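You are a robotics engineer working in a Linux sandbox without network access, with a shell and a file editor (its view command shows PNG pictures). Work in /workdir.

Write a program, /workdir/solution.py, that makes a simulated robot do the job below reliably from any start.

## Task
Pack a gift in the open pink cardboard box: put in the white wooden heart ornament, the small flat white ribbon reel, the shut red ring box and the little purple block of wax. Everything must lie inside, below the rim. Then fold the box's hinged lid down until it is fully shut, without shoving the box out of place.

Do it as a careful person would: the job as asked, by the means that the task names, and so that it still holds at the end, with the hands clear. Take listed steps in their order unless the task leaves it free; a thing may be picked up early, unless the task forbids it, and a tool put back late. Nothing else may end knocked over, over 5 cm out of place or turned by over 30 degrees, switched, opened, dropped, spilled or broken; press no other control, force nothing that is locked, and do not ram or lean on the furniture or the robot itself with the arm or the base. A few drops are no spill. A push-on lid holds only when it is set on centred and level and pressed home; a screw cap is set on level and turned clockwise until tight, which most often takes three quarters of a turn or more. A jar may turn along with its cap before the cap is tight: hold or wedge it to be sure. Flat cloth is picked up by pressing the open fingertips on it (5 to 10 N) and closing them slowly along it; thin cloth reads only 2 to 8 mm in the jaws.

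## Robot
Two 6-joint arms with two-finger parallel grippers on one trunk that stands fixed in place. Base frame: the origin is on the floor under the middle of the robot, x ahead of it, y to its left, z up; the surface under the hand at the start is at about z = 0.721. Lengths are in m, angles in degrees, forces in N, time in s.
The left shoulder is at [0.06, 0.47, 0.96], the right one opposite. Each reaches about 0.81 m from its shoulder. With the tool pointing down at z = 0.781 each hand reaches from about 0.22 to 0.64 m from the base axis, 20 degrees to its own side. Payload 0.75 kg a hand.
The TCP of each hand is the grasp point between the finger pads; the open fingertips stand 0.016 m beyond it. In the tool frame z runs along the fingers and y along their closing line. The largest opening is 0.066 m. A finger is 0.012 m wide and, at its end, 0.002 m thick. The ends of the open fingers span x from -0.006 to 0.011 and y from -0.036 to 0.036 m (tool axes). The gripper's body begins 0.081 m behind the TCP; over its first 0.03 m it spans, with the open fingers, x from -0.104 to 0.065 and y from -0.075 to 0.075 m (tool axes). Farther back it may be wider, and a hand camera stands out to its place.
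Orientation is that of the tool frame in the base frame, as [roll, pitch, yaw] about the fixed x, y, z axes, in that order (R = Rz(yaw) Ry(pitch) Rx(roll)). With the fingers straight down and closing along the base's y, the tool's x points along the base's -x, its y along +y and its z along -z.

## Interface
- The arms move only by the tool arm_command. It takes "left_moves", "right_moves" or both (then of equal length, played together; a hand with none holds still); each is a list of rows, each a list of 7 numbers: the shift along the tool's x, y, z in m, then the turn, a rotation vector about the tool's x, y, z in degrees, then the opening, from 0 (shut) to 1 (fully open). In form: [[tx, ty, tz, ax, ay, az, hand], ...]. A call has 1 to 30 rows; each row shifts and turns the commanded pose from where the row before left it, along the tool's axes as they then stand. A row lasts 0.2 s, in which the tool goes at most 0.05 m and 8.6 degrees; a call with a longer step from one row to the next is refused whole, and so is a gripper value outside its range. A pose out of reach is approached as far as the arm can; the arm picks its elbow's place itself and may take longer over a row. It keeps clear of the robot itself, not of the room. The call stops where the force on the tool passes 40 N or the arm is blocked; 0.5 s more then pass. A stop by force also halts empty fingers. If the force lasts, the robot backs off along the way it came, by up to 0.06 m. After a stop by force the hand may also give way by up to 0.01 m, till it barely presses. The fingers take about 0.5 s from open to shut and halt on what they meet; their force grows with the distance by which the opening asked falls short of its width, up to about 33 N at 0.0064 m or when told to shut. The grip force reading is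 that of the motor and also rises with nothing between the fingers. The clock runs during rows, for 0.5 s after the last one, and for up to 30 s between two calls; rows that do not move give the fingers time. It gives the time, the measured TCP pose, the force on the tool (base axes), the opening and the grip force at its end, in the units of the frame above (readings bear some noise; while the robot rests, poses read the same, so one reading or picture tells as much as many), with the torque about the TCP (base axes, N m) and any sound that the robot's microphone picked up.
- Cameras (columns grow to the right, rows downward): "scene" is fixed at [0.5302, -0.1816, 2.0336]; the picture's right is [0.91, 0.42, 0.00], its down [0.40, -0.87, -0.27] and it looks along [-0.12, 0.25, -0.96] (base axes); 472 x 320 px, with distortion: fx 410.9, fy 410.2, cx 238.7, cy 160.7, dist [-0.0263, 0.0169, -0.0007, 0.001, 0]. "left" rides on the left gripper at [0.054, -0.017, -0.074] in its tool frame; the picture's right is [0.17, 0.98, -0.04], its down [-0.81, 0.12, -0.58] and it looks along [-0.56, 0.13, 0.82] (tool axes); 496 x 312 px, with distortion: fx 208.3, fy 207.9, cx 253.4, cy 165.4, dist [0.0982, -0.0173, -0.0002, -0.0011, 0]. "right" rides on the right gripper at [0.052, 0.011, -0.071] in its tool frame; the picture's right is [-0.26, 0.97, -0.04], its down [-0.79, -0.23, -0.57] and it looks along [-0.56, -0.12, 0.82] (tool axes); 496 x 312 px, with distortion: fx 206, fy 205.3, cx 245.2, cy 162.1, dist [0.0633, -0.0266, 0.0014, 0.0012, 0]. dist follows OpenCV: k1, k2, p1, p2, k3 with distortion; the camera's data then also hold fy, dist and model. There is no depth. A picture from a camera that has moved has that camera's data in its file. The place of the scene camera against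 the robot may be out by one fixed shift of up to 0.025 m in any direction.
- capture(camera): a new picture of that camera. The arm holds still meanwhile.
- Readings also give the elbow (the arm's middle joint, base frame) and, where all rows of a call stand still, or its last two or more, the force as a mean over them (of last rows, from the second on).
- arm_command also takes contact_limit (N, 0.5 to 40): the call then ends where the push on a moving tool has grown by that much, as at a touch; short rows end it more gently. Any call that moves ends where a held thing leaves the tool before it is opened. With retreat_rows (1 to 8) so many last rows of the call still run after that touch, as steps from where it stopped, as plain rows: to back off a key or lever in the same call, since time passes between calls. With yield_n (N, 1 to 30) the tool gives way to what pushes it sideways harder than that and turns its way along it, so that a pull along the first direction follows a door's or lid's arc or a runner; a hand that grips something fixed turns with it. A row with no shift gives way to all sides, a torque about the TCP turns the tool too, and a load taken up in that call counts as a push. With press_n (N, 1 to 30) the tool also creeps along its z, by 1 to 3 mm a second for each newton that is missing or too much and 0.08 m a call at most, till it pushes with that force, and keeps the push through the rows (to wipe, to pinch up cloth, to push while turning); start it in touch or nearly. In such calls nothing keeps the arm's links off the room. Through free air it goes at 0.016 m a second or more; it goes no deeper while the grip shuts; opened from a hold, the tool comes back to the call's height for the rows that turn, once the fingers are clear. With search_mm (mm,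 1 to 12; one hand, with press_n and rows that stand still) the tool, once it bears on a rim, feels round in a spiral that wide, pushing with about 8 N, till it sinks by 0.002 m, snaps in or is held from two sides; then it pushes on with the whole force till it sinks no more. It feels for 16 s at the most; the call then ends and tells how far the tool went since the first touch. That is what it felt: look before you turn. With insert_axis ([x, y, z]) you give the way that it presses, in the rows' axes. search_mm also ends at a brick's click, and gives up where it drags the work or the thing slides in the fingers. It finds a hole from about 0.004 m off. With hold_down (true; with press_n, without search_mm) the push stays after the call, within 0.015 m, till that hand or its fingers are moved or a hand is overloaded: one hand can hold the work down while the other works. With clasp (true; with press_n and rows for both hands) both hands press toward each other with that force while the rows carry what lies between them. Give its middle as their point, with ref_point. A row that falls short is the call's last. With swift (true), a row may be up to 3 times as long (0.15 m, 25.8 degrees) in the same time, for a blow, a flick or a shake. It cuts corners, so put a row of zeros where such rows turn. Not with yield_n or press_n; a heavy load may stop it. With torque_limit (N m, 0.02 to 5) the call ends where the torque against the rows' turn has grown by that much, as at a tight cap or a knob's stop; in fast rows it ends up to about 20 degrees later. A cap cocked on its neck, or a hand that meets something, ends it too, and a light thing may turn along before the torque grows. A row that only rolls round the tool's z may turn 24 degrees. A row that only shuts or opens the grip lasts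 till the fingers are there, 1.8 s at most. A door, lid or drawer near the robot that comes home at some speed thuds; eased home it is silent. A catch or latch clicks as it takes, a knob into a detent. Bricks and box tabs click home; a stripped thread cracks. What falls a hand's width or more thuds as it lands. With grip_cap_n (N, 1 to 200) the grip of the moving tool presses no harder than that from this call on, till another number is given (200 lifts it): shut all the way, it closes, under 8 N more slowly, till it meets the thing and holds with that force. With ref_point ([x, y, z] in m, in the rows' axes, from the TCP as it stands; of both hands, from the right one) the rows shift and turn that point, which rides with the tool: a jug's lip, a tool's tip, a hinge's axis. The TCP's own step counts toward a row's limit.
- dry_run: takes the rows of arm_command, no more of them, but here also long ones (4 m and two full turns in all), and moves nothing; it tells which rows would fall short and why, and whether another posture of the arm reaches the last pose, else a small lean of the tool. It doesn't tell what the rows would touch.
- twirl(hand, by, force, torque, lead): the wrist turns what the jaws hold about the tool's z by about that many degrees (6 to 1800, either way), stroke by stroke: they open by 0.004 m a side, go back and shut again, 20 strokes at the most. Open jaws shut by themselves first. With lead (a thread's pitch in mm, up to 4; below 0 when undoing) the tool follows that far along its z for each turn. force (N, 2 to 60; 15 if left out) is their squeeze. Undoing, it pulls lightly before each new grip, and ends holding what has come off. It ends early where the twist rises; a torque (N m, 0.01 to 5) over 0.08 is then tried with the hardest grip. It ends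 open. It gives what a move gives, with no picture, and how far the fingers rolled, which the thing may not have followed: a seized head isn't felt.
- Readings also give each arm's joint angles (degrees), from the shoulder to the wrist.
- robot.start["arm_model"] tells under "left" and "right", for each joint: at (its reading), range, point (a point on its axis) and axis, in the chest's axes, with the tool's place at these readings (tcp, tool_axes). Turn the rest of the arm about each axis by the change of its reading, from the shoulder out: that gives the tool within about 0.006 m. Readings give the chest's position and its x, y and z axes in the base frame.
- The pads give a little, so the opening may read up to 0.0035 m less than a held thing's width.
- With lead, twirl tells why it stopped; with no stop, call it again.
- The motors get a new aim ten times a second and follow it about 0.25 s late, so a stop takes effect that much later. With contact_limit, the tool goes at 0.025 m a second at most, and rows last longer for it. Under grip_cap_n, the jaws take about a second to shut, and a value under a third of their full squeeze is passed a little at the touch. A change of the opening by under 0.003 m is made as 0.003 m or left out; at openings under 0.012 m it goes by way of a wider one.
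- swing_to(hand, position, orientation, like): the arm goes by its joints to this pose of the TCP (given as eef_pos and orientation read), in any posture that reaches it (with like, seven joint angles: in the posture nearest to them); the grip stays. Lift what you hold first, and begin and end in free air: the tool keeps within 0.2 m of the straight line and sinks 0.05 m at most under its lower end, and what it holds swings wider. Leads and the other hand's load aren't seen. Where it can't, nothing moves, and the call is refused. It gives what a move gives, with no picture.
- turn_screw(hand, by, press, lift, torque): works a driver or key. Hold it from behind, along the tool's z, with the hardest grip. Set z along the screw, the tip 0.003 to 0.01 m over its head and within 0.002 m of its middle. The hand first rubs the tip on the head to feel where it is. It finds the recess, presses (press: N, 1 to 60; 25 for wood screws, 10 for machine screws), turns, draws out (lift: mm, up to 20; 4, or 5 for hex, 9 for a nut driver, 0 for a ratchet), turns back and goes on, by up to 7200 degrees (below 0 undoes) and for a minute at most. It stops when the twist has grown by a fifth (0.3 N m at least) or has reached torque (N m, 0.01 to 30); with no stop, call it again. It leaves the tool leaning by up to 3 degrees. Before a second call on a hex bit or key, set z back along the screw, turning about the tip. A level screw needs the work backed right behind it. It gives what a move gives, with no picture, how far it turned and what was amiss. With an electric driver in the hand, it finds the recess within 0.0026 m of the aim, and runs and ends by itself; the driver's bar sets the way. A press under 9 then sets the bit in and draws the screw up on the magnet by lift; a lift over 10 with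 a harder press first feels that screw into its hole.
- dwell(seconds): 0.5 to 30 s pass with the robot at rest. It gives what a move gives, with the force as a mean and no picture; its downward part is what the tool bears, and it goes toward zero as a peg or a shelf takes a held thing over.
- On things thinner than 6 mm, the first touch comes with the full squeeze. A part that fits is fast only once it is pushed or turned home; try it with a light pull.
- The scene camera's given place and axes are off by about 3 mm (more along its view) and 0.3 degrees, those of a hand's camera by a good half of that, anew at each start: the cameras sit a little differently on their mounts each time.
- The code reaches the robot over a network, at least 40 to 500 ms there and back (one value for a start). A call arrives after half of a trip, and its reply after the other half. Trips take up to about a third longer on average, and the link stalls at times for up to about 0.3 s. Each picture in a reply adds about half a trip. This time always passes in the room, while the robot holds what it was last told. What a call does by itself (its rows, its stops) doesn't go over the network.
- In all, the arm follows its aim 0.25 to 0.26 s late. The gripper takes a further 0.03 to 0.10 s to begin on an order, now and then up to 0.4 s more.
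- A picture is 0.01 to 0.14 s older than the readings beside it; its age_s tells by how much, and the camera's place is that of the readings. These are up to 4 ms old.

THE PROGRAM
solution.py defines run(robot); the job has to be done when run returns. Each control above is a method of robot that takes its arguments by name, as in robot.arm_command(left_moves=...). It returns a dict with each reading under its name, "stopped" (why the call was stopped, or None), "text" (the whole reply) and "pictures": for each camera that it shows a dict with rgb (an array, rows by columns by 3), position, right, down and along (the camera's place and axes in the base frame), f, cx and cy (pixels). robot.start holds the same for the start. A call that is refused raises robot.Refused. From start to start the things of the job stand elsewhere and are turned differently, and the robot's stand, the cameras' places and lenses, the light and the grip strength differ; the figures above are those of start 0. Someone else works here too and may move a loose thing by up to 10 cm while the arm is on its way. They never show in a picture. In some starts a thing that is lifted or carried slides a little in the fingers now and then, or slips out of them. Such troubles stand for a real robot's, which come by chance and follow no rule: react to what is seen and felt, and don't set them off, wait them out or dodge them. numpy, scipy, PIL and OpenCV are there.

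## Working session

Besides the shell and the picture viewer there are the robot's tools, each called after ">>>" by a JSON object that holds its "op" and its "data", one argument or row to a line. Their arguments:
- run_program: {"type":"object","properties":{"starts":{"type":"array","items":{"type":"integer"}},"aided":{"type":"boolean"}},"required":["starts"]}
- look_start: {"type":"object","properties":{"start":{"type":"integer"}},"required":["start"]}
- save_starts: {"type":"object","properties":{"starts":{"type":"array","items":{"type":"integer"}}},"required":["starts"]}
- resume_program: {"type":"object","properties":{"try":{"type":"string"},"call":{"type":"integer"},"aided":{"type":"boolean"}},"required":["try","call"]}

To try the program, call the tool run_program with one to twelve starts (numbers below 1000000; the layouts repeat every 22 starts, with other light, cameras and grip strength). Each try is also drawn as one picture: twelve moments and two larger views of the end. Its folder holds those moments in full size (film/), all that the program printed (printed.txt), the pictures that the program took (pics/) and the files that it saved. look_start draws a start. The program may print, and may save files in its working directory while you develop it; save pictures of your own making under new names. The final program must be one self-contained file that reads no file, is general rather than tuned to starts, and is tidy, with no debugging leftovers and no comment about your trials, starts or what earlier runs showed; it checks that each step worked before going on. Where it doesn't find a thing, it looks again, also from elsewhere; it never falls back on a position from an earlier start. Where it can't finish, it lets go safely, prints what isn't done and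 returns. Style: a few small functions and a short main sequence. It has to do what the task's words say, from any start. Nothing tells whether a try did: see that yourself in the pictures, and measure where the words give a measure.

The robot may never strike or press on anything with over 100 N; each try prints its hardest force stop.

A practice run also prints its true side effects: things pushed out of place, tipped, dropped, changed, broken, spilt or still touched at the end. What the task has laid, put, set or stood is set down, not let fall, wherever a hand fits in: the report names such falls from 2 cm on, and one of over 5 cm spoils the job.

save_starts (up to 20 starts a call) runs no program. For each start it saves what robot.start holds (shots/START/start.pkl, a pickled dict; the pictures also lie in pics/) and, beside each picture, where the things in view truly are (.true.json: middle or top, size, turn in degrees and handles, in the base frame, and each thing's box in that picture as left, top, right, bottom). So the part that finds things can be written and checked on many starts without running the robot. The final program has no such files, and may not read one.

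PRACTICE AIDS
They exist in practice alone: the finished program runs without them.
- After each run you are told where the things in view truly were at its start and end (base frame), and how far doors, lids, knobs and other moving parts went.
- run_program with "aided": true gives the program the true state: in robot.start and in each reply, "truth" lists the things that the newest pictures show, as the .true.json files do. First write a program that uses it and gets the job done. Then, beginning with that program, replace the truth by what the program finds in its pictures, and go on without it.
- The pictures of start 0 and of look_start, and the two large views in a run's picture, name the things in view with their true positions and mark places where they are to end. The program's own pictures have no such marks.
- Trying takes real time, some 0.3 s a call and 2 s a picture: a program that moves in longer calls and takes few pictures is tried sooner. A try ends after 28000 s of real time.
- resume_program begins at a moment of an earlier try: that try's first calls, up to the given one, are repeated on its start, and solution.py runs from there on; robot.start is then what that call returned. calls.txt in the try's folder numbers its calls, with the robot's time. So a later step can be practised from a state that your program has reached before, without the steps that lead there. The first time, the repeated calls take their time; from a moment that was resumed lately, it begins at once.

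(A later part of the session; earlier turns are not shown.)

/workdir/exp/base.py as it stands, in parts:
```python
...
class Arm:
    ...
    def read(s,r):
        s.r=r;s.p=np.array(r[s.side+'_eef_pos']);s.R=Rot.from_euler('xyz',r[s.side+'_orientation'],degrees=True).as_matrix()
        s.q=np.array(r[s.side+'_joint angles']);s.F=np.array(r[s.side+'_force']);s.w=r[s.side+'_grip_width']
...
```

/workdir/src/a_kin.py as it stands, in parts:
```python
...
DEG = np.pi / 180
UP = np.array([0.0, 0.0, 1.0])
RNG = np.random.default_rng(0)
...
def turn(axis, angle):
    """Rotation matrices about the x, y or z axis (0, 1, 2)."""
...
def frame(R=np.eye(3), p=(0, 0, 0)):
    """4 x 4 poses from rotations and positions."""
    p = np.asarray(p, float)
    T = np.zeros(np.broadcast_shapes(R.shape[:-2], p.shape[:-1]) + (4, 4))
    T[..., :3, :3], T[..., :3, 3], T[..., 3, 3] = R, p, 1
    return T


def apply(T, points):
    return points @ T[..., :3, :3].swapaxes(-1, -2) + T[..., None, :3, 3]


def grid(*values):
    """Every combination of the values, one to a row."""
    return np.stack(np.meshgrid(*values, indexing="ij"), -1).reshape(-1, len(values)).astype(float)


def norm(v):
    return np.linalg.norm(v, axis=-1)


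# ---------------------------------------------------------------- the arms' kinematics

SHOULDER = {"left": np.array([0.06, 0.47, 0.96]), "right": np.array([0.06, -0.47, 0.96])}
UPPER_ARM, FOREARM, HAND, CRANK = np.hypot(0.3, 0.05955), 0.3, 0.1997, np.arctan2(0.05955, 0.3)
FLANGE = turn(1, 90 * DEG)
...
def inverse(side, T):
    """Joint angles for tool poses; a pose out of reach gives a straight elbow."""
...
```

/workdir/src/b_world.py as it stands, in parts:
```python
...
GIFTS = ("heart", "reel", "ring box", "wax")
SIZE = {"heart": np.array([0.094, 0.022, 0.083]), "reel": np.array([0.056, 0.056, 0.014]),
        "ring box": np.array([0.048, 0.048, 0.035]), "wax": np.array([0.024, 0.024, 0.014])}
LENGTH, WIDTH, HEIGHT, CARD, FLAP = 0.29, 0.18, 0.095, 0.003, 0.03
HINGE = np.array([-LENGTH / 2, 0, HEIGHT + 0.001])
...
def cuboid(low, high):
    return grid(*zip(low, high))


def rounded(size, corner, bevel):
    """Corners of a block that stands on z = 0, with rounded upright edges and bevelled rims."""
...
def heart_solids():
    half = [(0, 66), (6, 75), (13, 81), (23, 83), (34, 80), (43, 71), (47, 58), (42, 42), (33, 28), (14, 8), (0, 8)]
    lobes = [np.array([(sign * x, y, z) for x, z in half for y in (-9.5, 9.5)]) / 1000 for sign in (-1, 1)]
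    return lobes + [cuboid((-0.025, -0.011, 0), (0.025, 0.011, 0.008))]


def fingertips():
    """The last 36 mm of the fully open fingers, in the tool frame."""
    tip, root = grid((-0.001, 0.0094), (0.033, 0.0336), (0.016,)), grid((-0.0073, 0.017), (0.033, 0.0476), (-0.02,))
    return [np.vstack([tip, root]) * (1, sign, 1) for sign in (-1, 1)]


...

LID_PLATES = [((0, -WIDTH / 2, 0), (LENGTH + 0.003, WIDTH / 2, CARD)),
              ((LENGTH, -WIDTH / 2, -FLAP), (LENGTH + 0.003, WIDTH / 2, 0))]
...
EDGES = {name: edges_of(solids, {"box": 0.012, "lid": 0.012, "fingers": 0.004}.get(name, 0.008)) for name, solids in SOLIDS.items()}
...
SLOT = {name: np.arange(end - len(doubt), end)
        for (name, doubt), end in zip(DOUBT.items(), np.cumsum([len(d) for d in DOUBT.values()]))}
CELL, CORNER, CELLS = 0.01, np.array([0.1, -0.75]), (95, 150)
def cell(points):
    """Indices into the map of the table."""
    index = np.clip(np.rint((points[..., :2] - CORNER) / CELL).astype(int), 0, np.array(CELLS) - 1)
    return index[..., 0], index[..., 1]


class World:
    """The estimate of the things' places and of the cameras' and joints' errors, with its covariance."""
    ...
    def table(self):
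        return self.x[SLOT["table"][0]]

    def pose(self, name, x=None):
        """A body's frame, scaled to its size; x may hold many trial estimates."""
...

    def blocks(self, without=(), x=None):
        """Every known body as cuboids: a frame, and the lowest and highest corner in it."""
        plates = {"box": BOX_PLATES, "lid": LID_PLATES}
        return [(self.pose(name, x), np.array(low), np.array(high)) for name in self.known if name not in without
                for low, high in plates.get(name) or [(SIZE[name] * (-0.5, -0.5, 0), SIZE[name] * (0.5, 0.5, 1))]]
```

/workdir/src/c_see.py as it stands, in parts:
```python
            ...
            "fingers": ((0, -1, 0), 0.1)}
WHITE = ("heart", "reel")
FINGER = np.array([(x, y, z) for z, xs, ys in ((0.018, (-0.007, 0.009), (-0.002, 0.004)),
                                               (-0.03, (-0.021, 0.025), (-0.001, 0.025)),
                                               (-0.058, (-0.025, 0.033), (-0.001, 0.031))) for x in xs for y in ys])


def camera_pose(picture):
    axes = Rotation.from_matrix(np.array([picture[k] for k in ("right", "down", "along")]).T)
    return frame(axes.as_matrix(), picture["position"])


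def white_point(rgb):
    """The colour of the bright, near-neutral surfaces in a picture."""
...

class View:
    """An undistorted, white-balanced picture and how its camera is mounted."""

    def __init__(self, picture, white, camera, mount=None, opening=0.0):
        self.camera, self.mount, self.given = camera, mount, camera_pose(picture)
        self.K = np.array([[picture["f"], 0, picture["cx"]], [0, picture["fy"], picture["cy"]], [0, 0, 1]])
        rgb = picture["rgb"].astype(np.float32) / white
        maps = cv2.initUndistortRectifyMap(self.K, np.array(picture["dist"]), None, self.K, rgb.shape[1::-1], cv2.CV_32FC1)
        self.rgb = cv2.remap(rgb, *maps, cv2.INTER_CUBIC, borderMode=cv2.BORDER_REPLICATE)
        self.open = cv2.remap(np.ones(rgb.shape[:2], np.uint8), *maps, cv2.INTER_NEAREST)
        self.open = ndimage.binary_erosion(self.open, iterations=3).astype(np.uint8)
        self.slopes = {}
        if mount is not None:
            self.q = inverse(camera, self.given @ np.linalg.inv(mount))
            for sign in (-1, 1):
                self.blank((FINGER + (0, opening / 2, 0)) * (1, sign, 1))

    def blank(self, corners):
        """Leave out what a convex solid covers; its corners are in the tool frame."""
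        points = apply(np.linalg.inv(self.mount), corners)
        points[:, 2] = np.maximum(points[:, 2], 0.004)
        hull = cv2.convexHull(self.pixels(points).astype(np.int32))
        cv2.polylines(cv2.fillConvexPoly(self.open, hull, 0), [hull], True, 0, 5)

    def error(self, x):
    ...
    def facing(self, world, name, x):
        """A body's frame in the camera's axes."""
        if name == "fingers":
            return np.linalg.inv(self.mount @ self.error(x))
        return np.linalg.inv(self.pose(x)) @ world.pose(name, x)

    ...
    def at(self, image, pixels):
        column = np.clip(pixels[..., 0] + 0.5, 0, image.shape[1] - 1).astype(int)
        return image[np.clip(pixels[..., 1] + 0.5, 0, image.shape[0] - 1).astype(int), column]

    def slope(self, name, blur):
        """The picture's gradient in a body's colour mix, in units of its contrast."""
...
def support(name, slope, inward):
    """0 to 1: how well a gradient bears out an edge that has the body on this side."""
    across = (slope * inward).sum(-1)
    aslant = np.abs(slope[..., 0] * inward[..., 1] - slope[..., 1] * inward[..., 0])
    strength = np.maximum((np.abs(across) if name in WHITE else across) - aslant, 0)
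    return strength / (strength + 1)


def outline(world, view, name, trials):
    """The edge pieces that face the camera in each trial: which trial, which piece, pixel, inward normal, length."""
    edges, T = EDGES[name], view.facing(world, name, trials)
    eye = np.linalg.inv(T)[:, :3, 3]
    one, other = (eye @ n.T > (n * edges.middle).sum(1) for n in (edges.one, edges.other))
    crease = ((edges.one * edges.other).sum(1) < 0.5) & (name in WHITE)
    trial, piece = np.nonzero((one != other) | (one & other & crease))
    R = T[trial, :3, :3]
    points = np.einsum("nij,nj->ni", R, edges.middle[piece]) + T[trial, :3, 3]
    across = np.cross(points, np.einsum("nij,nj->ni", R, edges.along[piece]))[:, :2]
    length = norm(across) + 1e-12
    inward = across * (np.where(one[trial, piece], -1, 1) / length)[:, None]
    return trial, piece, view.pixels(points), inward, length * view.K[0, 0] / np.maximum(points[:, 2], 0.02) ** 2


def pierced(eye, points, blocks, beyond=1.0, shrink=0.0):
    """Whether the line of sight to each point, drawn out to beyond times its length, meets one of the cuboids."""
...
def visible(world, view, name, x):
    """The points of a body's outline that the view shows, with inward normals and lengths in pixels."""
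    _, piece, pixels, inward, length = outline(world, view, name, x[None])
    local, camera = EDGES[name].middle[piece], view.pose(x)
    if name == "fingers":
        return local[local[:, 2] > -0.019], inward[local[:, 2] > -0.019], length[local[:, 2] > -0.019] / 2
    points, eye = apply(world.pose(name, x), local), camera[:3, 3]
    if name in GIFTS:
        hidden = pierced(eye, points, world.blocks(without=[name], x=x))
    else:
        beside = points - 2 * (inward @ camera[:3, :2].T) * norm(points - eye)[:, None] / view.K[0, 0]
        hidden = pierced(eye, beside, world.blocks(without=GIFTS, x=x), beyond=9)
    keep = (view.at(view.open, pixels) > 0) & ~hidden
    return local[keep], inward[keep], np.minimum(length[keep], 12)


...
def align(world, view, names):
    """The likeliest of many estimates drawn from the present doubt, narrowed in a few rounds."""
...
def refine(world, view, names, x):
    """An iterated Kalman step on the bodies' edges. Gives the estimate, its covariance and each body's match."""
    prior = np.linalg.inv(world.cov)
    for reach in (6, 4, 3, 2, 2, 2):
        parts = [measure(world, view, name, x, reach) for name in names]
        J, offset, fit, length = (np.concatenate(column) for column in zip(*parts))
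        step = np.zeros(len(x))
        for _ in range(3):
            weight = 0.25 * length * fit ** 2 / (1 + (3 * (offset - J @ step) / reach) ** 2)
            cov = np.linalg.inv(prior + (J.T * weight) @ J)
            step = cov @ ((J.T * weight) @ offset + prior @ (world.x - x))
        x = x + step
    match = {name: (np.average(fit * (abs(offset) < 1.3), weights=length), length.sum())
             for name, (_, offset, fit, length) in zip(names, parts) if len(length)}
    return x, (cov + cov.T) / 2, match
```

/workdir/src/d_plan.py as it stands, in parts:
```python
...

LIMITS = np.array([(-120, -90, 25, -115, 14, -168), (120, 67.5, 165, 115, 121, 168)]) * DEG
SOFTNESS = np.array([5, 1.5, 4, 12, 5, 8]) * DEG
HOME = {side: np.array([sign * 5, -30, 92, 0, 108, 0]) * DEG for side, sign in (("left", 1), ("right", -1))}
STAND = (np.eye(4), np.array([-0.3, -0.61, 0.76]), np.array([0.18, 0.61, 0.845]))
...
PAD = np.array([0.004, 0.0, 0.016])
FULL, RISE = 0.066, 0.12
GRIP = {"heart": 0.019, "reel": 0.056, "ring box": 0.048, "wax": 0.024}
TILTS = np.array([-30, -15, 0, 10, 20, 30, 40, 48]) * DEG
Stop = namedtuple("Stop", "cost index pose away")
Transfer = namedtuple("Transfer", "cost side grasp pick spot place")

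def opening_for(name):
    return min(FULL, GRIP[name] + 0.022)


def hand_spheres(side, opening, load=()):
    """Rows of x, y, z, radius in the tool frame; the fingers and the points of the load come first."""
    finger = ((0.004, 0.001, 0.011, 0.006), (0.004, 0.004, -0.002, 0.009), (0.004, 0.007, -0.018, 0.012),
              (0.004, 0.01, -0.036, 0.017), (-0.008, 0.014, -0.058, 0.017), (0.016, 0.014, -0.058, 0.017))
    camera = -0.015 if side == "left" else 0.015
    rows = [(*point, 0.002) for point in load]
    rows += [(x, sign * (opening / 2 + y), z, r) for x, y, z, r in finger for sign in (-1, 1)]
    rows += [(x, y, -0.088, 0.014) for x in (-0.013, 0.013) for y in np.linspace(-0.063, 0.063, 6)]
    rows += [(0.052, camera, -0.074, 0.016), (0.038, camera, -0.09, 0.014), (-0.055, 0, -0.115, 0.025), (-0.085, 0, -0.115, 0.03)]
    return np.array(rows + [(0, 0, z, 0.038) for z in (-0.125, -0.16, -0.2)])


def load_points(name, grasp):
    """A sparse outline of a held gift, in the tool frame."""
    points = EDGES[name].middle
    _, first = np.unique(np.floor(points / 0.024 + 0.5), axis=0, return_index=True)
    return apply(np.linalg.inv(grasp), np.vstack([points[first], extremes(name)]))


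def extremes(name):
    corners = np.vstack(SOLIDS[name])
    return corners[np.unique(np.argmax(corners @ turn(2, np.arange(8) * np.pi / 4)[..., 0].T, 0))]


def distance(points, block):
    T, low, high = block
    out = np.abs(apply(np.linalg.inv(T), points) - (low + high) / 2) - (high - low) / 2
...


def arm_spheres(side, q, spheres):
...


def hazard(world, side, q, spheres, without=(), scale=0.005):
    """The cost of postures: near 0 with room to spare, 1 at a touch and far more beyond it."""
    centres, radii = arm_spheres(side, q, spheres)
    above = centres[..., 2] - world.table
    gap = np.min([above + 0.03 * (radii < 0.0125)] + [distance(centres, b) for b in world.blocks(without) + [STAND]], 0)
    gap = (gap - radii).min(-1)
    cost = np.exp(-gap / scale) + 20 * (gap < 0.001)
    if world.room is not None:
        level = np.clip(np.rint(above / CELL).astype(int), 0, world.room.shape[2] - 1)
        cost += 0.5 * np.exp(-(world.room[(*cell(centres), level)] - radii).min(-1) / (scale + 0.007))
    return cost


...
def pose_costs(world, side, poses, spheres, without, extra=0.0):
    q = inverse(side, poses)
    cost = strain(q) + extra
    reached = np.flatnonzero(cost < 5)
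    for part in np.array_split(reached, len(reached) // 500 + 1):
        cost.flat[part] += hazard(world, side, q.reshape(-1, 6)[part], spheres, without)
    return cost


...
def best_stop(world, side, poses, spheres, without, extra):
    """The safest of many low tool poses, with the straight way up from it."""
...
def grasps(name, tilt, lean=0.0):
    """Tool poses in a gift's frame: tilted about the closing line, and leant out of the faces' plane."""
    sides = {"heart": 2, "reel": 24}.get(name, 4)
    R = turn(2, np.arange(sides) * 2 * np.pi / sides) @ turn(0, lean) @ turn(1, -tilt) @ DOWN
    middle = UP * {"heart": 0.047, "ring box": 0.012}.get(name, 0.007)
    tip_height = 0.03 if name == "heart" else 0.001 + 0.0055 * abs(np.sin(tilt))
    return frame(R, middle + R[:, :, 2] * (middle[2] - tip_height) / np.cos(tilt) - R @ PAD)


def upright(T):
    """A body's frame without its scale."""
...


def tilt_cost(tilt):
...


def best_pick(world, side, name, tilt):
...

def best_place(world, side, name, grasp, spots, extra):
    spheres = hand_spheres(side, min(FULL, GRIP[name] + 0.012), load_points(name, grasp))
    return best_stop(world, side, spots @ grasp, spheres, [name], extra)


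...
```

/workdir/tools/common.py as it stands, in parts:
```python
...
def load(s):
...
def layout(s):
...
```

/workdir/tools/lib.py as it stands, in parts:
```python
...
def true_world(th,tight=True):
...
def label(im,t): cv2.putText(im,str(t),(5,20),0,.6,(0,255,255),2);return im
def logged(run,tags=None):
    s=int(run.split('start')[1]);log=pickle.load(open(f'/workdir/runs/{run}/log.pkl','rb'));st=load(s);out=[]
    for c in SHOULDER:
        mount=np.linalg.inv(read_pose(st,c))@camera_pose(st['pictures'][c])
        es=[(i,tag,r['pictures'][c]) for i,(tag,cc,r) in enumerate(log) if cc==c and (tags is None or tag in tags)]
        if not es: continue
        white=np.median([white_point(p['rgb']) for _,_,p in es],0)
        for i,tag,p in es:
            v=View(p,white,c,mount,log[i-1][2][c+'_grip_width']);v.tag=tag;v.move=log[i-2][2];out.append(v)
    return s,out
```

```bash
cd /workdir; python - <<'E'
s=open('src/b_world.py').read()
a=s.index('LID_PLATES =');b=s.index('EDGES = ')
s=s[:a]+'''# Each body as cuboids (lowest and highest corner) for clearance, and as convex solids for its outline.
BLOCKS = {"box": [((-LENGTH / 2, y, 0), (LENGTH / 2, y + CARD, HEIGHT)) for y in (-WIDTH / 2, WIDTH / 2 - CARD)] +
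                 [((x, -WIDTH / 2, 0), (x + CARD, WIDTH / 2, HEIGHT)) for x in (-LENGTH / 2, LENGTH / 2 - CARD)],
          "lid": [((0, -WIDTH / 2, 0), (LENGTH + CARD, WIDTH / 2, CARD)),
                  ((LENGTH, -WIDTH / 2, -FLAP), (LENGTH + CARD, WIDTH / 2, 0))],
          "heart": [((-0.047, -0.01, 0.03), (0.047, 0.01, 0.083)), ((-0.03, -0.011, 0), (0.03, 0.011, 0.03))],
          "reel": [((-0.028, -0.015, 0), (0.028, 0.015, 0.014)), ((-0.015, -0.028, 0), (0.015, 0.028, 0.014))],
          "ring box": [((-0.024, -0.024, 0), (0.024, 0.024, 0.035))], "wax": [((-0.012, -0.012, 0), (0.012, 0.012, 0.014))]}
SOLIDS = {"box": [cuboid((-LENGTH / 2, -WIDTH / 2, 0), (LENGTH / 2, WIDTH / 2, HEIGHT))],
          "lid": [cuboid(*block) for block in BLOCKS["lid"]], "heart": heart_solids(),
          "reel": [rounded(SIZE["reel"], 0.028, 0)], "ring box": [rounded(SIZE["ring box"], 0.006, 0.004)],
          "wax": [rounded(SIZE["wax"], 0.004, 0.003)], "fingers": fingertips()}
'''+s[b:]
a=s.index('        plates = {"box"')
s=s[:a]+'''        return [(self.pose(name, x), *np.array(block)) for name in self.known if name not in without for block in BLOCKS[name]]


'''
open('src/b_world.py','w').write(s)
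s=open('src/d_plan.py').read()
s=s.replace('(120, 67.5, 165','(120, 68.5, 165').replace('SOFTNESS = np.array([5, 1.5, 4, 12, 5, 8])','SOFTNESS = np.array([5, 1, 4, 12, 5, 5])')
s=s.replace('(x, y, -0.088, 0.014)','(x, y, -0.094, 0.014)').replace('[-30, -15, 0, 10, 20, 30, 40, 48]','[0, 10, 20, 30, 40, 48, -10, -20, -30, -40]')
s=s.replace('''    middle = UP * {"heart": 0.047, "ring box": 0.012}.get(name, 0.007)
    tip_height = 0.03 if name == "heart" else 0.001 + 0.0055 * abs(np.sin(tilt))
''','''    middle = UP * {"heart": 0.05, "ring box": 0.017}.get(name, 0.008)
    tip_height = {"heart": 0.037, "ring box": 0.007}.get(name, 0.002) + 0.0055 * abs(np.sin(tilt))
''')
a=s.index('def best_place')
s=s[:a]+'''def carrying(side, name, grasp):
    return hand_spheres(side, min(FULL, GRIP[name] + 0.012), load_points(name, grasp))


def box_spots(world, name):
    """Poses for a gift in the box, some a little over its floor, with the cost of that."""
    drops = (0,) if name == "heart" else (0, 0.007, 0.014)
    x, y, yaw, drop = grid(np.linspace(-0.12, 0.12, 21), np.linspace(-0.06, 0.06, 11), np.arange(24) * 15 * DEG, drops).T
    local = frame(turn(2, yaw), np.c_[x, y, CARD + drop])
    fits = (np.abs(apply(local, extremes(name))[..., :2]) < np.array([LENGTH, WIDTH]) / 2 - CARD - 0.007).all((1, 2))
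    return upright(world.pose("box")) @ local[fits], 2000 * drop[fits] ** 2


def placings(world, name, relay):
    """The cheapest ways to have a gift in either hand and set it in the box, spread over the box's floor."""
    spots, extra = box_spots(world, name)
    found = []
    for side in SHOULDER:
        for tilt in TILTS:
            pick, grasp = best_pick(world, side, name, tilt)
            getting = min(pick.cost, relay + tilt_cost(tilt) + 0.3 * (tilt < 0))
            if getting < 4:
                cost = pose_costs(world, side, spots @ grasp, carrying(side, name, grasp), [name], extra + getting)
                found += [Placing(cost[i], side, tilt, grasp, spots[i], pick if getting == pick.cost else None)
                          for i in np.argsort(cost)[:400] if cost[i] < 10]
    kinds = {}
    for p in sorted(found, key=lambda p: p.cost):
        heading = np.arctan2(*(p.spot @ p.grasp)[:2, 1]) % np.pi
        kinds.setdefault((*np.rint(p.spot[:2, 3] / 0.012), p.side, int(heading / (np.pi / 6))), p)
    return list(kinds.values())[:300]


def crowding(name, placed, later, placings):
    """For each way to place a gift and each way to place a later one: how much the first is in the way."""
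    spheres = {}
    for p in placings:
        spheres.setdefault((p.side, p.tilt), carrying(p.side, later, p.grasp))
    points = np.array([apply(p.spot @ p.grasp, spheres[p.side, p.tilt][:, :3]) for p in placings])
    radii = spheres[p.side, p.tilt][:, 3]
    gap = np.array([np.min([distance(points, (p.spot, *np.array(block))) - radii for block in BLOCKS[name]], (0, 2)) for p in placed])
    return touching(gap + SLACK[name], 0.005)


def best_placing(world, names, relay):
    """How to place the first of these gifts so that there is room for the others, too."""
    options = [placings(world, name, RELAY if i else relay) for i, name in enumerate(names)]
    chosen, total = np.zeros((1, 0), int), np.zeros(1)
    for k, (name, ways) in enumerate(zip(names, options)):
        if not ways:
            break
        cost = total[:, None] + [p.cost for p in ways]
        for j in range(k):
            cost = cost + crowding(names[j], options[j], name, ways)[chosen[:, j]]
        before, way = np.unravel_index(np.argsort(cost, None)[:8000], cost.shape)
        chosen, total = np.c_[chosen[before], way], cost[before, way]
    return options[0][chosen[0, 0]] if options[0] else None


def relay_spots(world, name, side, tilt):
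    """Poses on free table from which this arm could take a gift at this tilt, and what that would cost."""
    xy = grid(np.arange(0.2, 0.8, 0.02), np.arange(-0.4, 0.4, 0.02))
    points = np.c_[xy, np.full(len(xy), world.table + 0.01)]
    free = np.min([world.inland[cell(xy)], world.room[(*cell(xy), 1)]] +
                  [distance(points, block) for block in world.blocks([name])], 0) - SIZE[name][0] / 2
    keep = np.flatnonzero((free > 0.012) & ~world.in_box(points))
    spots = frame(turn(2, np.arange(24) * 15 * DEG), points[keep, None] - 0.01 * UP)
    options = grasps(name, tilt)[:1 if name == "reel" else None]
    cost = pose_costs(world, side, spots[:, :, None] @ options, hand_spheres(side, opening_for(name)), [name]).min(2)
    if name == "reel":
        cost[:] = cost.min(1, keepdims=True)
    return spots.reshape(-1, 4, 4), (cost + 0.5 * np.exp(-free[keep, None] / 0.02)).ravel()


def plan_transfer(world, names, relay):
    """The next move of the first of these gifts: into the box, or to where the better placed arm can take it."""
    name, way = names[0], best_placing(world, names, relay)
    if way is None:
        return None
    if way.pick is not None:
        nudges = frame(turn(2, RNG.normal(0, 4 * DEG, 200)), RNG.normal(0, 0.003, (200, 3)) * (1, 1, 0))
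        spots, extra = way.spot @ np.r_[[np.eye(4)], nudges], np.r_[0, 15 * norm(nudges[:, :3, 3])]
        choices = [(way.side, way.pick, way.grasp)]
    else:
        spots, extra = relay_spots(world, name, way.side, way.tilt)
        choices = [(side, *best_pick(world, side, name, tilt)) for side in SHOULDER for tilt in TILTS]
    best = None
    for side, pick, grasp in sorted(choices, key=lambda choice: choice[1].cost):
        if len(spots) and pick.cost < (best.cost if best else 10):
            place = best_stop(world, side, spots @ grasp, carrying(side, name, grasp), [name], extra)
            if pick.cost + place.cost < (best.cost if best else 10):
                best = Transfer(pick.cost + place.cost, side, grasp, pick, place)
    return best


'''
s=s.replace('''Transfer = namedtuple("Transfer", "cost side grasp pick spot place")''','''Placing = namedtuple("Placing", "cost side tilt grasp spot pick")
Transfer = namedtuple("Transfer", "cost side grasp pick place")''')
s=s.replace('FULL, RISE = 0.066, 0.12','FULL, RISE, RELAY = 0.066, 0.12, 1.0\nSLACK = {"heart": 0.0, "reel": 0.005, "ring box": 0.003, "wax": 0.005}')
a=s.index('def hazard');b=s.index('    if world.room is not None')
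s=s[:a]+'''def touching(gap, scale):
    """A cost that is near 0 with room to spare, 1 at a touch and far more beyond it."""
    return np.exp(-gap / scale) + 20 * (gap < 0.001)


def hazard(world, side, q, spheres, without=(), scale=0.005):
    """The cost of how near postures come to the table, the robot's stand, the known bodies and the clutter."""
    centres, radii = arm_spheres(side, q, spheres)
    above = centres[..., 2] - world.table
    gap = np.minimum(above + 0.03 * (radii < 0.0125), distance(centres, STAND))
    for name in set(world.known) - set(without):
        for block in BLOCKS[name]:
            gap = np.minimum(gap, distance(centres, (world.pose(name), *np.array(block))) + SLACK.get(name, 0) * (name in world.packed))
    cost = touching((gap - radii).min(-1), scale)
'''+s[b:]
open('src/d_plan.py','w').write(s)
s=open('src/b_world.py').read()
s=s.replace('''    def blocks(self''','''    def in_box(self, points):
        return (np.abs(apply(np.linalg.inv(self.pose("box")), points)[:, :2]) < (LENGTH / 2, WIDTH / 2)).all(1)

    def blocks(self''')
open('src/b_world.py','w').write(s)
E
cat > /tmp/p1.py <<'E'
exec(open('/workdir/tools/lib.py').read())
def gapof(w,side,T,sp,name,only):
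    q=inverse(side,T);c,r=arm_spheres(side,q,sp);g=np.min([distance(c,b) for b in w.blocks([n for n in w.known if n==name or n not in only])+[STAND]],0)-r
    return min(99,round(g.min()*1e3))
for s in map(int,sys.argv[1:]):
    w=true_world(layout(s));w.room=np.full(CELLS+(40,),.3);w.inland=np.full(CELLS,.2);line=f'{s:2}';t0=time.time()
    for i,name in enumerate(GIFTS):
        for k in range(3):
            t=plan_transfer(w,GIFTS[i:],RELAY*(1+k))
            if t is None: line+=' NONE';break
            spot=t.place.pose@np.linalg.inv(t.grasp);ins=w.in_box(spot[None,:3,3])[0];sp=carrying(t.side,name,t.grasp)
            tl=np.arctan2(-t.grasp[2,0],-t.grasp[2,2])/DEG
            if ins: line+=f" |{t.side[0]} {t.pick.cost:.1f}+{t.place.cost:.1f} t{tl:3.0f} g{gapof(w,t.side,t.place.pose,sp,name,('box','lid','heart')):2} d{(spot[2,3]-w.table-CARD)*1e3:2.0f}"
            else: line+=f" R{t.side[0]}"
            w.x[SLOT[name]]=[*spot[:2,3],np.arctan2(spot[1,0],spot[0,0]),0]
            if ins: w.packed.append(name);break
    print(line,f'{time.time()-t0:.0f}s')
E
export OMP_NUM_THREADS=1; (python /tmp/p1.py 0 1 2 3 4 5 6 7 8 9 10 > /tmp/o1 2>&1 &  python /tmp/p1.py 11 12 13 14 15 16 17 18 19 20 21 > /tmp/o2 2>&1; wait); cat /tmp/o1 /tmp/o2
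```

```text
 0 |l 0.1+0.1 t 30 g13 d 0 |l 0.1+0.1 t 30 g14 d 0 |l 0.1+0.2 t 30 g13 d 0 |l 0.0+0.3 t-10 g13 d 7 10s
 1 Rr |l 0.1+0.2 t 40 g14 d 0 Rr |l 0.2+0.7 t 40 g 4 d 7 Rr |l 0.1+0.6 t 40 g 6 d 7 |l 0.2+0.5 t 40 g 8 d14 10s
 2 Rr |l 0.0+0.1 t 10 g18 d 0 Rr |l 0.0+0.1 t 10 g16 d 0 |l 0.4+0.2 t 40 g14 d-0 |l 0.3+0.3 t-10 g 9 d 7 25s
 3 |r 0.1+0.5 t-40 g 8 d 0 |l 0.1+0.1 t 30 g17 d 0 |l 0.1+0.2 t 20 g11 d 0 |l 0.0+0.4 t -0 g11 d 0 9s
 4 |l 0.3+0.0 t-10 g21 d 0 |l 0.0+0.1 t 10 g22 d 0 |l 0.0+0.0 t -0 g21 d 0 |l 0.0+0.1 t-20 g15 d 0 29s
 5 |r 0.1+0.2 t 10 g13 d 0 |r 0.1+0.3 t-10 g13 d 7 |l 0.0+0.1 t 20 g15 d 0 |l 0.0+0.1 t 10 g13 d 0 17s
 6 Rr |l 0.1+0.1 t 30 g16 d 0 |l 0.1+0.1 t 20 g17 d 0 |l 0.2+0.1 t 40 g15 d-0 Rr |l 0.0+0.3 t -0 g13 d 0 18s
 7 Rr |l 0.1+0.3 t-30 g12 d 0 |r 0.1+0.1 t 30 g17 d 0 |r 0.2+0.2 t 40 g12 d-0 |r 0.0+0.2 t 10 g11 d 0 16s
 8 |r 0.0+0.3 t-20 g14 d 0 |r 0.1+0.1 t 10 g13 d 0 Rl |r 0.2+0.1 t 40 g13 d-0 |r 0.2+0.1 t 40 g18 d-0 17s
 9 Rr |l 0.1+0.0 t 30 g19 d 0 |l 0.2+0.2 t 40 g12 d 0 |l 0.2+0.2 t 30 g13 d 0 |l 0.0+0.4 t-10 g11 d 7 14s
10 |r 0.0+0.2 t-10 g14 d 0 |r 0.1+0.2 t 10 g13 d 0 |r 0.1+0.1 t 30 g13 d 0 |r 0.1+0.1 t 30 g16 d 0 12s
11 Rr |l 0.1+0.2 t-30 g15 d 0 |l 0.0+0.7 t-20 g 8 d 7 Rr |l 0.2+0.5 t 48 g 8 d 7 Rr |l 0.1+0.6 t 30 g 7 d 7 11s
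12 |l 0.4+0.1 t 30 g13 d 0 |l 0.2+0.2 t 40 g11 d 7 |l 0.0+0.4 t-20 g11 d 7 |l 0.0+0.3 t-20 g10 d14 7s
13 |r 0.0+0.2 t-20 g18 d 0 |r 0.1+0.2 t 30 g13 d 0 |r 0.0+0.4 t-10 g10 d 0 |r 0.1+0.2 t 30 g21 d 0 10s
14 |r 0.1+0.5 t-30 g 8 d 0 |l 0.0+0.1 t 20 g22 d 0 |l 0.0+0.1 t 10 g21 d 0 |l 0.1+0.1 t -0 g17 d 0 26s
15 |r 0.5+0.6 t-30 g 8 d 0 |r 0.2+0.4 t 40 g12 d 7 |r 0.2+0.8 t 40 g 6 d-0 |r 0.1+0.6 t-20 g 7 d 7 5s
16 Rr |l 0.0+0.0 t 10 g24 d 0 |r 0.1+0.3 t 40 g10 d-0 |r 0.2+0.3 t 40 g15 d14 |r 0.1+0.4 t-20 g 9 d14 22s
17 |r 0.2+0.1 t 30 g20 d 0 |r 0.0+0.2 t 10 g14 d 0 |r 0.1+0.4 t 10 g10 d 0 |l 0.0+0.6 t-10 g 9 d 0 14s
18 |l 0.2+0.4 t-30 g11 d 0 |l 0.2+0.2 t 40 g13 d-0 |l 0.0+0.3 t-10 g12 d 0 |l 0.1+0.2 t 30 g12 d 7 8s
19 |r 0.0+0.3 t-30 g12 d 0 |r 0.2+0.2 t 40 g13 d 0 |r 0.0+0.3 t 20 g10 d 7 |r 0.0+0.3 t-10 g 9 d 0 8s
20 |r 0.0+0.4 t-30 g 9 d 0 |r 0.0+0.7 t-10 g 6 d 7 |l 0.2+0.2 t 40 g11 d 7 |l 0.1+0.6 t-10 g 9 d 0 8s
21 |r 0.0+0.1 t-20 g26 d 0 |r 0.1+0.1 t 30 g17 d 0 |r 0.0+0.2 t -0 g20 d 0 |r 0.0+0.2 t 10 g13 d 0 16s
```

```bash
cd /workdir; python - <<'E'
s=open('src/c_see.py').read()
s=s.replace('''def outline(world, view, name, trials):
    """The edge pieces that face the camera in each trial: which trial, which piece, pixel, inward normal, length."""
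    edges, T = EDGES[name], view.facing(world, name, trials)
''','''def outline(view, name, T):
    """The edge pieces that show for each trial frame T: which trial, which piece, pixel, inward normal, length."""
    edges = EDGES[name]
''')
s=s.replace('outline(world, view, name, x[None])','outline(view, name, view.facing(world, name, x[None]))')
s=s.replace('''        self.slopes = {}
''','''        self.slopes, self.colours = {}, colours(self.rgb)
''')
s=s.replace('''class View:''','''def colours(rgb):
    """Where a white-balanced picture has the colour of each body, and of the bare table."""
    r, g, b = np.moveaxis(np.log(np.maximum(cv2.GaussianBlur(rgb, (0, 0), 0.7), 0.03)), -1, 0)
    red, blue = r - g, b - g
    pink = (red > 0.15) & (red < 0.9) & (blue > -0.06) & (blue < 0.7 * red)
    white = (red > -0.15) & (red < 0.3) & (np.abs(blue) < 0.18) & (g > -0.7)
    return {"box": pink, "lid": pink, "ring box": (red > 0.7) & (blue < 0.5 * red), "heart": white, "reel": white,
            "wax": (blue > 0.28) & (blue > 0.8 * red) & (red > 0.1),
            "table": (red > -0.1) & (red < 0.2) & (np.abs(blue) < 0.12) & (g > -0.85)}


class View:''')
s+='''def observe(world, view, names):
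    """Correct the estimate by one view. Gives for each body that lay in view whether it was found there."""
    found = {name: True for name in names if visible(world, view, name, world.x)[2].sum() > 20}
    while any(found.values()):
        used = [name for name in found if found[name]]
        x, cov, match = refine(world, view, used, align(world, view, used))
        worst = min(match, key=match.get, default=None)
        if worst is None or match[worst] > MATCH[worst]:
            world.x, world.cov = x, cov
            return {name: ok for name, ok in found.items() if name in match or not ok}
        found[worst] = False
    return found


def trial_frames(world, view, name, spots):
    """The frames of a body's parts in a camera's axes if it stood at these x, y, yaw, and where it would be in sight."""
    T = frame(turn(2, spots[:, 2]), np.c_[spots[:, :2], np.full(len(spots), world.table)])
    camera = view.pose(world.x)
    parts = {name: np.linalg.inv(camera) @ T}
    if name == "box":
        parts["lid"] = parts[name] @ frame(turn(1, -world.x[SLOT["lid"][0]]), HINGE)
        return parts, np.ones(len(T), bool)
    return parts, ~pierced(camera[:3, 3], T[:, :3, 3] + UP * SIZE[name][2] * 0.8, world.blocks(without=GIFTS))


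def colour_share(world, views, name, spots):
    """For each spot, how much of a body standing there would have the right colour in the views."""
    right, seen = 0, 0.5
    for view in views:
        parts, sight = trial_frames(world, view, name, spots)
        for part, T in parts.items():
            pixels = view.pixels(apply(T, CORE[part]))
            shown = view.at(view.open, pixels) * sight[:, None]
            right, seen = right + (shown * view.at(view.colours[part], pixels)).sum(1), seen + shown.sum(1)
    return right / seen


def evidence(world, views, name, spots, blur):
    """For each spot, how strongly the views' edges speak for a body standing there."""
    total = np.zeros(len(spots))
    for view in views:
        parts, sight = trial_frames(world, view, name, spots)
        for part, T in parts.items():
            trial, _, pixels, inward, length = outline(view, part, T)
            length = np.minimum(length, 12) * view.at(view.open, pixels) * sight[trial]
            fit = support(part, view.at(view.slope(part, blur), pixels), inward)
            seen = np.bincount(trial, length, len(spots))
            total += np.bincount(trial, length * (fit - CHANCE[name]), len(spots)) / np.sqrt(seen + 20)
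    return total


def search(world, views, name):
    """The x, y and yaw within reach at which the views show a body best, and the evidence for it."""
    step, period, turns = SEARCH[name]
    xy = grid(np.arange(0.18, 0.85, step), np.arange(-0.65, 0.65, step))
    xy = xy[np.min([norm(xy - shoulder[:2]) for shoulder in SHOULDER.values()], 0) < 0.78]
    spots = np.c_[np.repeat(xy, turns, 0), np.tile(np.arange(turns) * period / turns, len(xy))]
    spots = spots[chunked(lambda part: colour_share(world, views, name, part), spots, 20000) > 0.7]
    for width, blur in ((0, 2), (0.5, 1.2), (0.25, 0.8), (0.12, 0.8)):
        if not len(spots):
            return None, 0
        if width:
            nudges = RNG.normal(size=(len(spots), 30, 3)) * width * np.array([step, step, period / turns])
            spots = np.r_[spots, (spots[:, None] + nudges).reshape(-1, 3)]
        score = chunked(lambda part: evidence(world, views, name, part, blur), spots, 2000)
        spots = spots[np.argsort(-score)[:30]]
    return spots[0], score.max()


def map_table(world, views):
    """Carve away the space that the views show to be empty: what is left on the table is clutter."""
    points = grid(*(np.arange(n) * CELL for n in CELLS + (26,))).reshape(*CELLS, 26, 3) + np.r_[CORNER, world.table]
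    empty, covered = np.zeros((2,) + points.shape[:3], bool)
    for view in views:
        told, into = view.open.copy(), np.linalg.inv(view.pose(world.x))
        for name in world.known:
            for corners in SOLIDS[name]:
                view.blank(apply(into @ world.pose(name), corners), told)
        pixels = view.pixels(apply(into, points))
        bare = view.at(view.colours["table"], pixels)
        empty |= (view.at(told, pixels) > 0) & bare
        covered |= (view.at(told, pixels) > 0) & ~bare
    labels, _ = ndimage.label(ndimage.binary_opening((empty & ~covered)[..., 0], iterations=2))
    areas = np.bincount(labels.ravel(), labels.ravel() > 0)
    corners = np.argwhere(areas[labels] >= 0.25 * areas.max())[:, ::-1].astype(np.int32)
    top = cv2.fillConvexPoly(np.zeros(CELLS, np.uint8), cv2.convexHull(corners), 1)
    world.inland = ndimage.distance_transform_edt(top) * CELL
    solid = np.cumprod(covered & ~empty, 2) * (world.inland > CELL)[..., None]
    solid = ndimage.binary_opening(solid, np.ones((2, 2, 1)))
    solid[-1, 0, 0] = True
    world.room = ndimage.distance_transform_edt(~np.pad(solid, ((0, 0), (0, 0), (0, 15)))) * CELL


'''
s=s.replace('''    match = {name: (np.average(fit * (abs(offset) < 1.3), weights=length), length.sum())
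             for name, (_, offset, fit, length) in zip(names, parts) if len(length)}''','''    match = {name: np.average(fit * (abs(offset) < 1.3), weights=length)
             for name, (_, offset, fit, length) in zip(names, parts) if length.sum() > 20}''')
s=s.replace('''WHITE = ("heart", "reel")
''','''WHITE = ("heart", "reel")
MATCH = {"box": 0.4, "lid": 0.3, "fingers": 0.3, "heart": 0.3, "reel": 0.35, "ring box": 0.4, "wax": 0.4}
CHANCE = {"box": 0.2, "heart": 0.2, "reel": 0.25, "ring box": 0.3, "wax": 0.3}
# Per body: the search's step, the turn after which it looks the same, and how many turns are tried.
SEARCH = {"box": (0.015, 2 * np.pi, 72), "heart": (0.008, np.pi, 16), "reel": (0.006, 0, 1),
          "ring box": (0.006, np.pi / 2, 6), "wax": (0.005, np.pi / 2, 4)}
CORE = {"box": grid((-0.12, 0, 0.12), (-0.07, 0.07), (0.015, 0.08)), "lid": grid((0.06, 0.16, 0.26), (-0.06, 0.06), (0,)),
        "heart": np.r_[grid((-0.03, 0.03), (0,), (0.05, 0.07)), grid((0,), (0,), (0.02, 0.05))],
        **{name: grid((-0.25, 0.25), (-0.25, 0.25), (0.7,)) * SIZE[name] for name in GIFTS[1:]}}
''')
s=s.replace('''                self.blank((FINGER + (0, opening / 2, 0)) * (1, sign, 1))

    def blank(self, corners):
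        """Leave out what a convex solid covers; its corners are in the tool frame."""
        points = apply(np.linalg.inv(self.mount), corners)
        points[:, 2] = np.maximum(points[:, 2], 0.004)
        hull = cv2.convexHull(self.pixels(points).astype(np.int32))
        cv2.polylines(cv2.fillConvexPoly(self.open, hull, 0), [hull], True, 0, 5)
''','''                self.blank(apply(np.linalg.inv(mount), (FINGER + (0, opening / 2, 0)) * (1, sign, 1)), self.open)

    def blank(self, corners, mask):
        """Clear from a mask what a convex solid covers; its corners are in the camera's axes."""
        if corners[:, 2].max() > 0.004:
            hull = cv2.convexHull(self.pixels(np.maximum(corners, (-9, -9, 0.004))).astype(np.int32))
            cv2.polylines(cv2.fillConvexPoly(mask, hull, 0), [hull], True, 0, 5)
''')
open('src/c_see.py','w').write(s)
s=open('src/a_kin.py').read()
s=s.replace('''def norm(v):
    return np.linalg.norm(v, axis=-1)
''','''def norm(v):
    return np.linalg.norm(v, axis=-1)


def chunked(function, rows, size):
    """A function of many rows, worked out a few at a time to save memory."""
    return np.concatenate([function(part) for part in np.array_split(rows, len(rows) // size + 1)])
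''')
open('src/a_kin.py','w').write(s)
s=open('src/b_world.py').read()
s=s.replace('''    def in_box(self''','''    def loosen(self, part, doubt):
        """Allow for a change of this size in the first few unknowns of a part."""
        slot = SLOT[part][:len(doubt)]
        self.cov[slot, slot] += np.square(doubt)

    def put(self, name, spot, doubt):
        """Take a body to stand at this x, y, yaw now."""
        slot = SLOT[name][:3]
        self.x[slot], self.cov[slot, :], self.cov[:, slot] = spot, 0, 0
        self.loosen(name, doubt)
        self.forget(name)
        self.known += ["box", "lid"] if name == "box" else [name]
        if name in GIFTS and self.in_box(self.pose(name)[None, :3, 3])[0]:
            self.packed.append(name)

    def forget(self, name):
        gone = ("box", "lid") if name == "box" else (name,)
        self.known, self.packed = ([n for n in names if n not in gone] for names in (self.known, self.packed))

    def in_box(self''')
open('src/b_world.py','w').write(s)
s=open('src/d_plan.py').read()
s=s.replace('''    reached = np.flatnonzero(cost < 5)
    for part in np.array_split(reached, len(reached) // 500 + 1):
        cost.flat[part] += hazard(world, side, q.reshape(-1, 6)[part], spheres, without)
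''','''    cost[cost < 5] += chunked(lambda part: hazard(world, side, part, spheres, without), q[cost < 5], 500)
''')
open('src/d_plan.py','w').write(s)
E
cat > /tmp/t7.py <<'E'
exec(open('/workdir/tools/lib.py').read())
for s in map(int,sys.argv[1:]):
    p=load(s)['pictures']['scene'];v=View(p,white_point(p['rgb']),'scene');w=World();tw=true_world(layout(s));t=time.time()
    spot,sc=search(w,[v],'box');line=f'{s:2} '
    if spot is None: print(line,'none');continue
    w.put('box',spot,[.03,.03,.1]);x,cov,m=refine(w,v,w.known,w.x);w.x,w.cov=x,cov
    e=w.x[SLOT['box']]-tw.x[SLOT['box']];line+=f"box {sc:4.1f} {e[0]*1e3:3.0f} {e[1]*1e3:3.0f} {((e[2]+np.pi)%(2*np.pi)-np.pi)/DEG:4.1f} lid {(w.x-tw.x)[1]/DEG:4.1f} m {m.get('box',0):.2f} {m.get('lid',0):.2f}"
    for n in GIFTS:
        spot,sc=search(w,[v],n)
        d=norm(spot[:2]-tw.x[SLOT[n]][:2]-e[:2])*1e3 if spot is not None else -1
        line+=f" | {sc:4.1f} {d:3.0f}"
    print(line,f'{time.time()-t:.0f}s')
E
export OMP_NUM_THREADS=1; (python /tmp/t7.py $(seq 0 19) > /tmp/o1 2>&1 &  python /tmp/t7.py $(seq 20 39) > /tmp/o2 2>&1; wait); cat /tmp/o1 /tmp/o2
```

```text
 0 box  7.2   5  14  0.0 lid  2.0 m 0.75 0.30 |  5.4 279 |  3.1 307 |  3.5   3 |  1.9   1 3s
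 1 box  7.2  -2 -10 -0.2 lid  1.5 m 0.81 0.43 |  5.6 385 |  6.0   1 |  4.1   1 |  2.2   1 3s
 2 box  7.3   1   2  0.6 lid  0.2 m 0.79 0.59 |  7.7 581 |  5.2   2 |  3.6   1 |  2.2   1 3s
 3 box  9.3   3  -9  0.1 lid -0.4 m 0.80 0.72 |  5.8 844 |  4.9   2 |  3.4   0 |  1.8   1 3s
 4 box  8.5  -2   5 -0.3 lid -1.2 m 0.70 0.68 |  5.4 210 |  5.3   3 |  3.6   3 |  1.6   2 3s
 5 box 13.7   5  10  0.3 lid -0.3 m 0.82 0.69 |  7.6 538 |  5.6   2 |  3.8   3 |  2.1   2 3s
 6 box 11.8  -6   3 -0.0 lid -0.1 m 0.81 0.70 |  6.6 609 |  6.1   3 |  4.1   5 |  2.1   6 4s
 7 box 10.7  -1   8  0.4 lid -4.3 m 0.81 0.40 |  7.6 889 |  5.3   5 |  4.0   4 |  2.2   3 3s
 8 box  8.8  -2  -1  0.7 lid  1.3 m 0.77 0.40 |  6.5 517 |  4.9   1 |  3.6   3 |  1.9   0 3s
 9 box 10.8 -10  -4  0.2 lid -0.4 m 0.79 0.77 |  6.2   4 |  4.6   1 |  3.2   4 |  1.7   1 4s
10 box 11.4 -10  -4 -0.5 lid -0.1 m 0.78 0.71 |  6.1 712 |  4.9   4 |  3.0   7 |  1.7   4 3s
11 box 10.3   9   7 -0.5 lid -0.2 m 0.75 0.60 |  5.0 214 |  5.4   1 |  3.7   1 |  2.2   2 2s
12 box  8.5  -4   2  0.5 lid -0.7 m 0.78 0.71 |  5.6 605 |  5.3   2 |  3.4   3 |  2.0   2 3s
13 box  6.2   1 -12  0.7 lid -2.8 m 0.75 0.19 |  6.8   6 |  5.1   3 |  2.9   8 |  1.9   2 3s
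14 box  7.1  -1  -3 -0.3 lid -3.8 m 0.79 0.01 |  6.9   3 |  5.4   2 |  3.9   3 |  2.1   2 2s
15 box  8.7   8   3  0.3 lid  1.9 m 0.81 0.45 |  5.6 459 |  5.8   2 |  3.8   2 |  2.2   0 3s
16 box  8.2  -4   5 -0.3 lid -3.2 m 0.79 0.31 |  6.0 866 |  5.4   0 |  3.5   1 |  1.8   0 3s
17 box  8.3  15   4  0.4 lid -0.5 m 0.80 0.68 |  8.6   3 |  5.6   2 |  3.9   1 |  2.4   2 3s
18 box 11.7  -5  -9  0.2 lid -0.5 m 0.79 0.60 |  5.8 580 |  5.4 547 |  3.7   1 |  2.1   1 3s
19 box  9.9  -4  -0  0.5 lid -0.4 m 0.76 0.58 |  6.7 183 |  5.0   2 |  3.5   3 |  1.9   2 3s
20 box  9.3 -10   6 -0.2 lid -0.6 m 0.82 0.64 |  7.0 925 |  5.6   3 |  3.8   2 |  2.2   1 3s
21 box  9.4  -2 -10  0.2 lid -4.6 m 0.84 0.29 |  6.4 522 |  4.1 711 |  3.6   3 |  2.1   2 3s
22 box  9.5  -1  -3  0.3 lid  1.7 m 0.78 0.43 |  6.2   3 |  5.5   5 |  3.5   3 |  2.0   3 2s
23 box  8.8   7  13 -0.1 lid -4.3 m 0.78 0.24 |  5.4 309 |  2.8  14 |  3.5   3 |  2.1   2 2s
24 box  7.6  11   0  0.4 lid -4.3 m 0.71 0.26 |  7.3 627 |  3.8 103 |  3.4   2 |  2.0   1 3s
25 box  8.1   2  -3  0.1 lid -1.4 m 0.79 0.72 |  6.2 890 |  4.7   3 |  3.2   3 |  1.6   3 3s
26 box  7.0  -9  -6 -0.3 lid -0.4 m 0.77 0.58 |  5.6 280 |  4.3   6 |  3.0   4 |  1.3   2 3s
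27 box 12.5  -8   9  0.9 lid -0.6 m 0.82 0.70 |  7.1   3 |  5.6   3 |  3.8   4 |  2.1   2 3s
28 box  8.4   3   1 -0.0 lid  2.0 m 0.80 0.40 |  7.6   6 |  5.8   3 |  3.9   3 |  2.2   4 3s
29 box  8.4   4   9  0.1 lid -3.5 m 0.76 0.44 |  7.2   2 |  4.7   5 |  3.3   3 |  1.7   3 3s
30 box 11.0  13   1 -0.0 lid -0.2 m 0.81 0.69 |  5.7 680 |  5.2   2 |  3.5   3 |  1.9   3 3s
31 box 11.5  11   1  0.5 lid -0.6 m 0.81 0.73 |  5.0 156 |  4.7   3 |  3.2   3 |  1.7   1 4s
32 box 11.9  -9  -3 -0.5 lid -0.6 m 0.81 0.77 |  5.8 884 |  4.7   3 |  3.0   5 |  1.8   4 3s
33 box  8.1  15   6 -0.5 lid -0.3 m 0.80 0.70 |  5.9 214 |  5.4   2 |  4.0   4 |  2.3   5 2s
34 box  8.1  -7  -5  0.8 lid -2.6 m 0.76 0.39 |  6.4 629 |  4.6   3 |  3.0   2 |  1.7   1 3s
35 box  8.0   2   5  0.7 lid -4.6 m 0.75 0.34 |  6.8   4 |  2.9 231 |  3.0   5 |  1.6   5 3s
36 box  9.8   2  -6 -0.9 lid -5.2 m 0.69 0.58 |  6.1 156 |  5.3   1 |  3.8   3 |  2.0   2 3s
37 box  9.8  -6   4  0.3 lid -0.3 m 0.77 0.51 |  6.2 874 |  4.7   2 |  3.2   1 |  1.7   2 3s
38 box  7.3   2  -8 -0.2 lid -3.7 m 0.78 0.12 |  6.3 887 |  4.5   2 |  3.4   4 |  1.8   1 2s
39 box  8.1  10   6  0.4 lid -0.4 m 0.77 0.65 |  8.0   5 |  5.4   1 |  3.8   1 |  2.3   1 3s
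```

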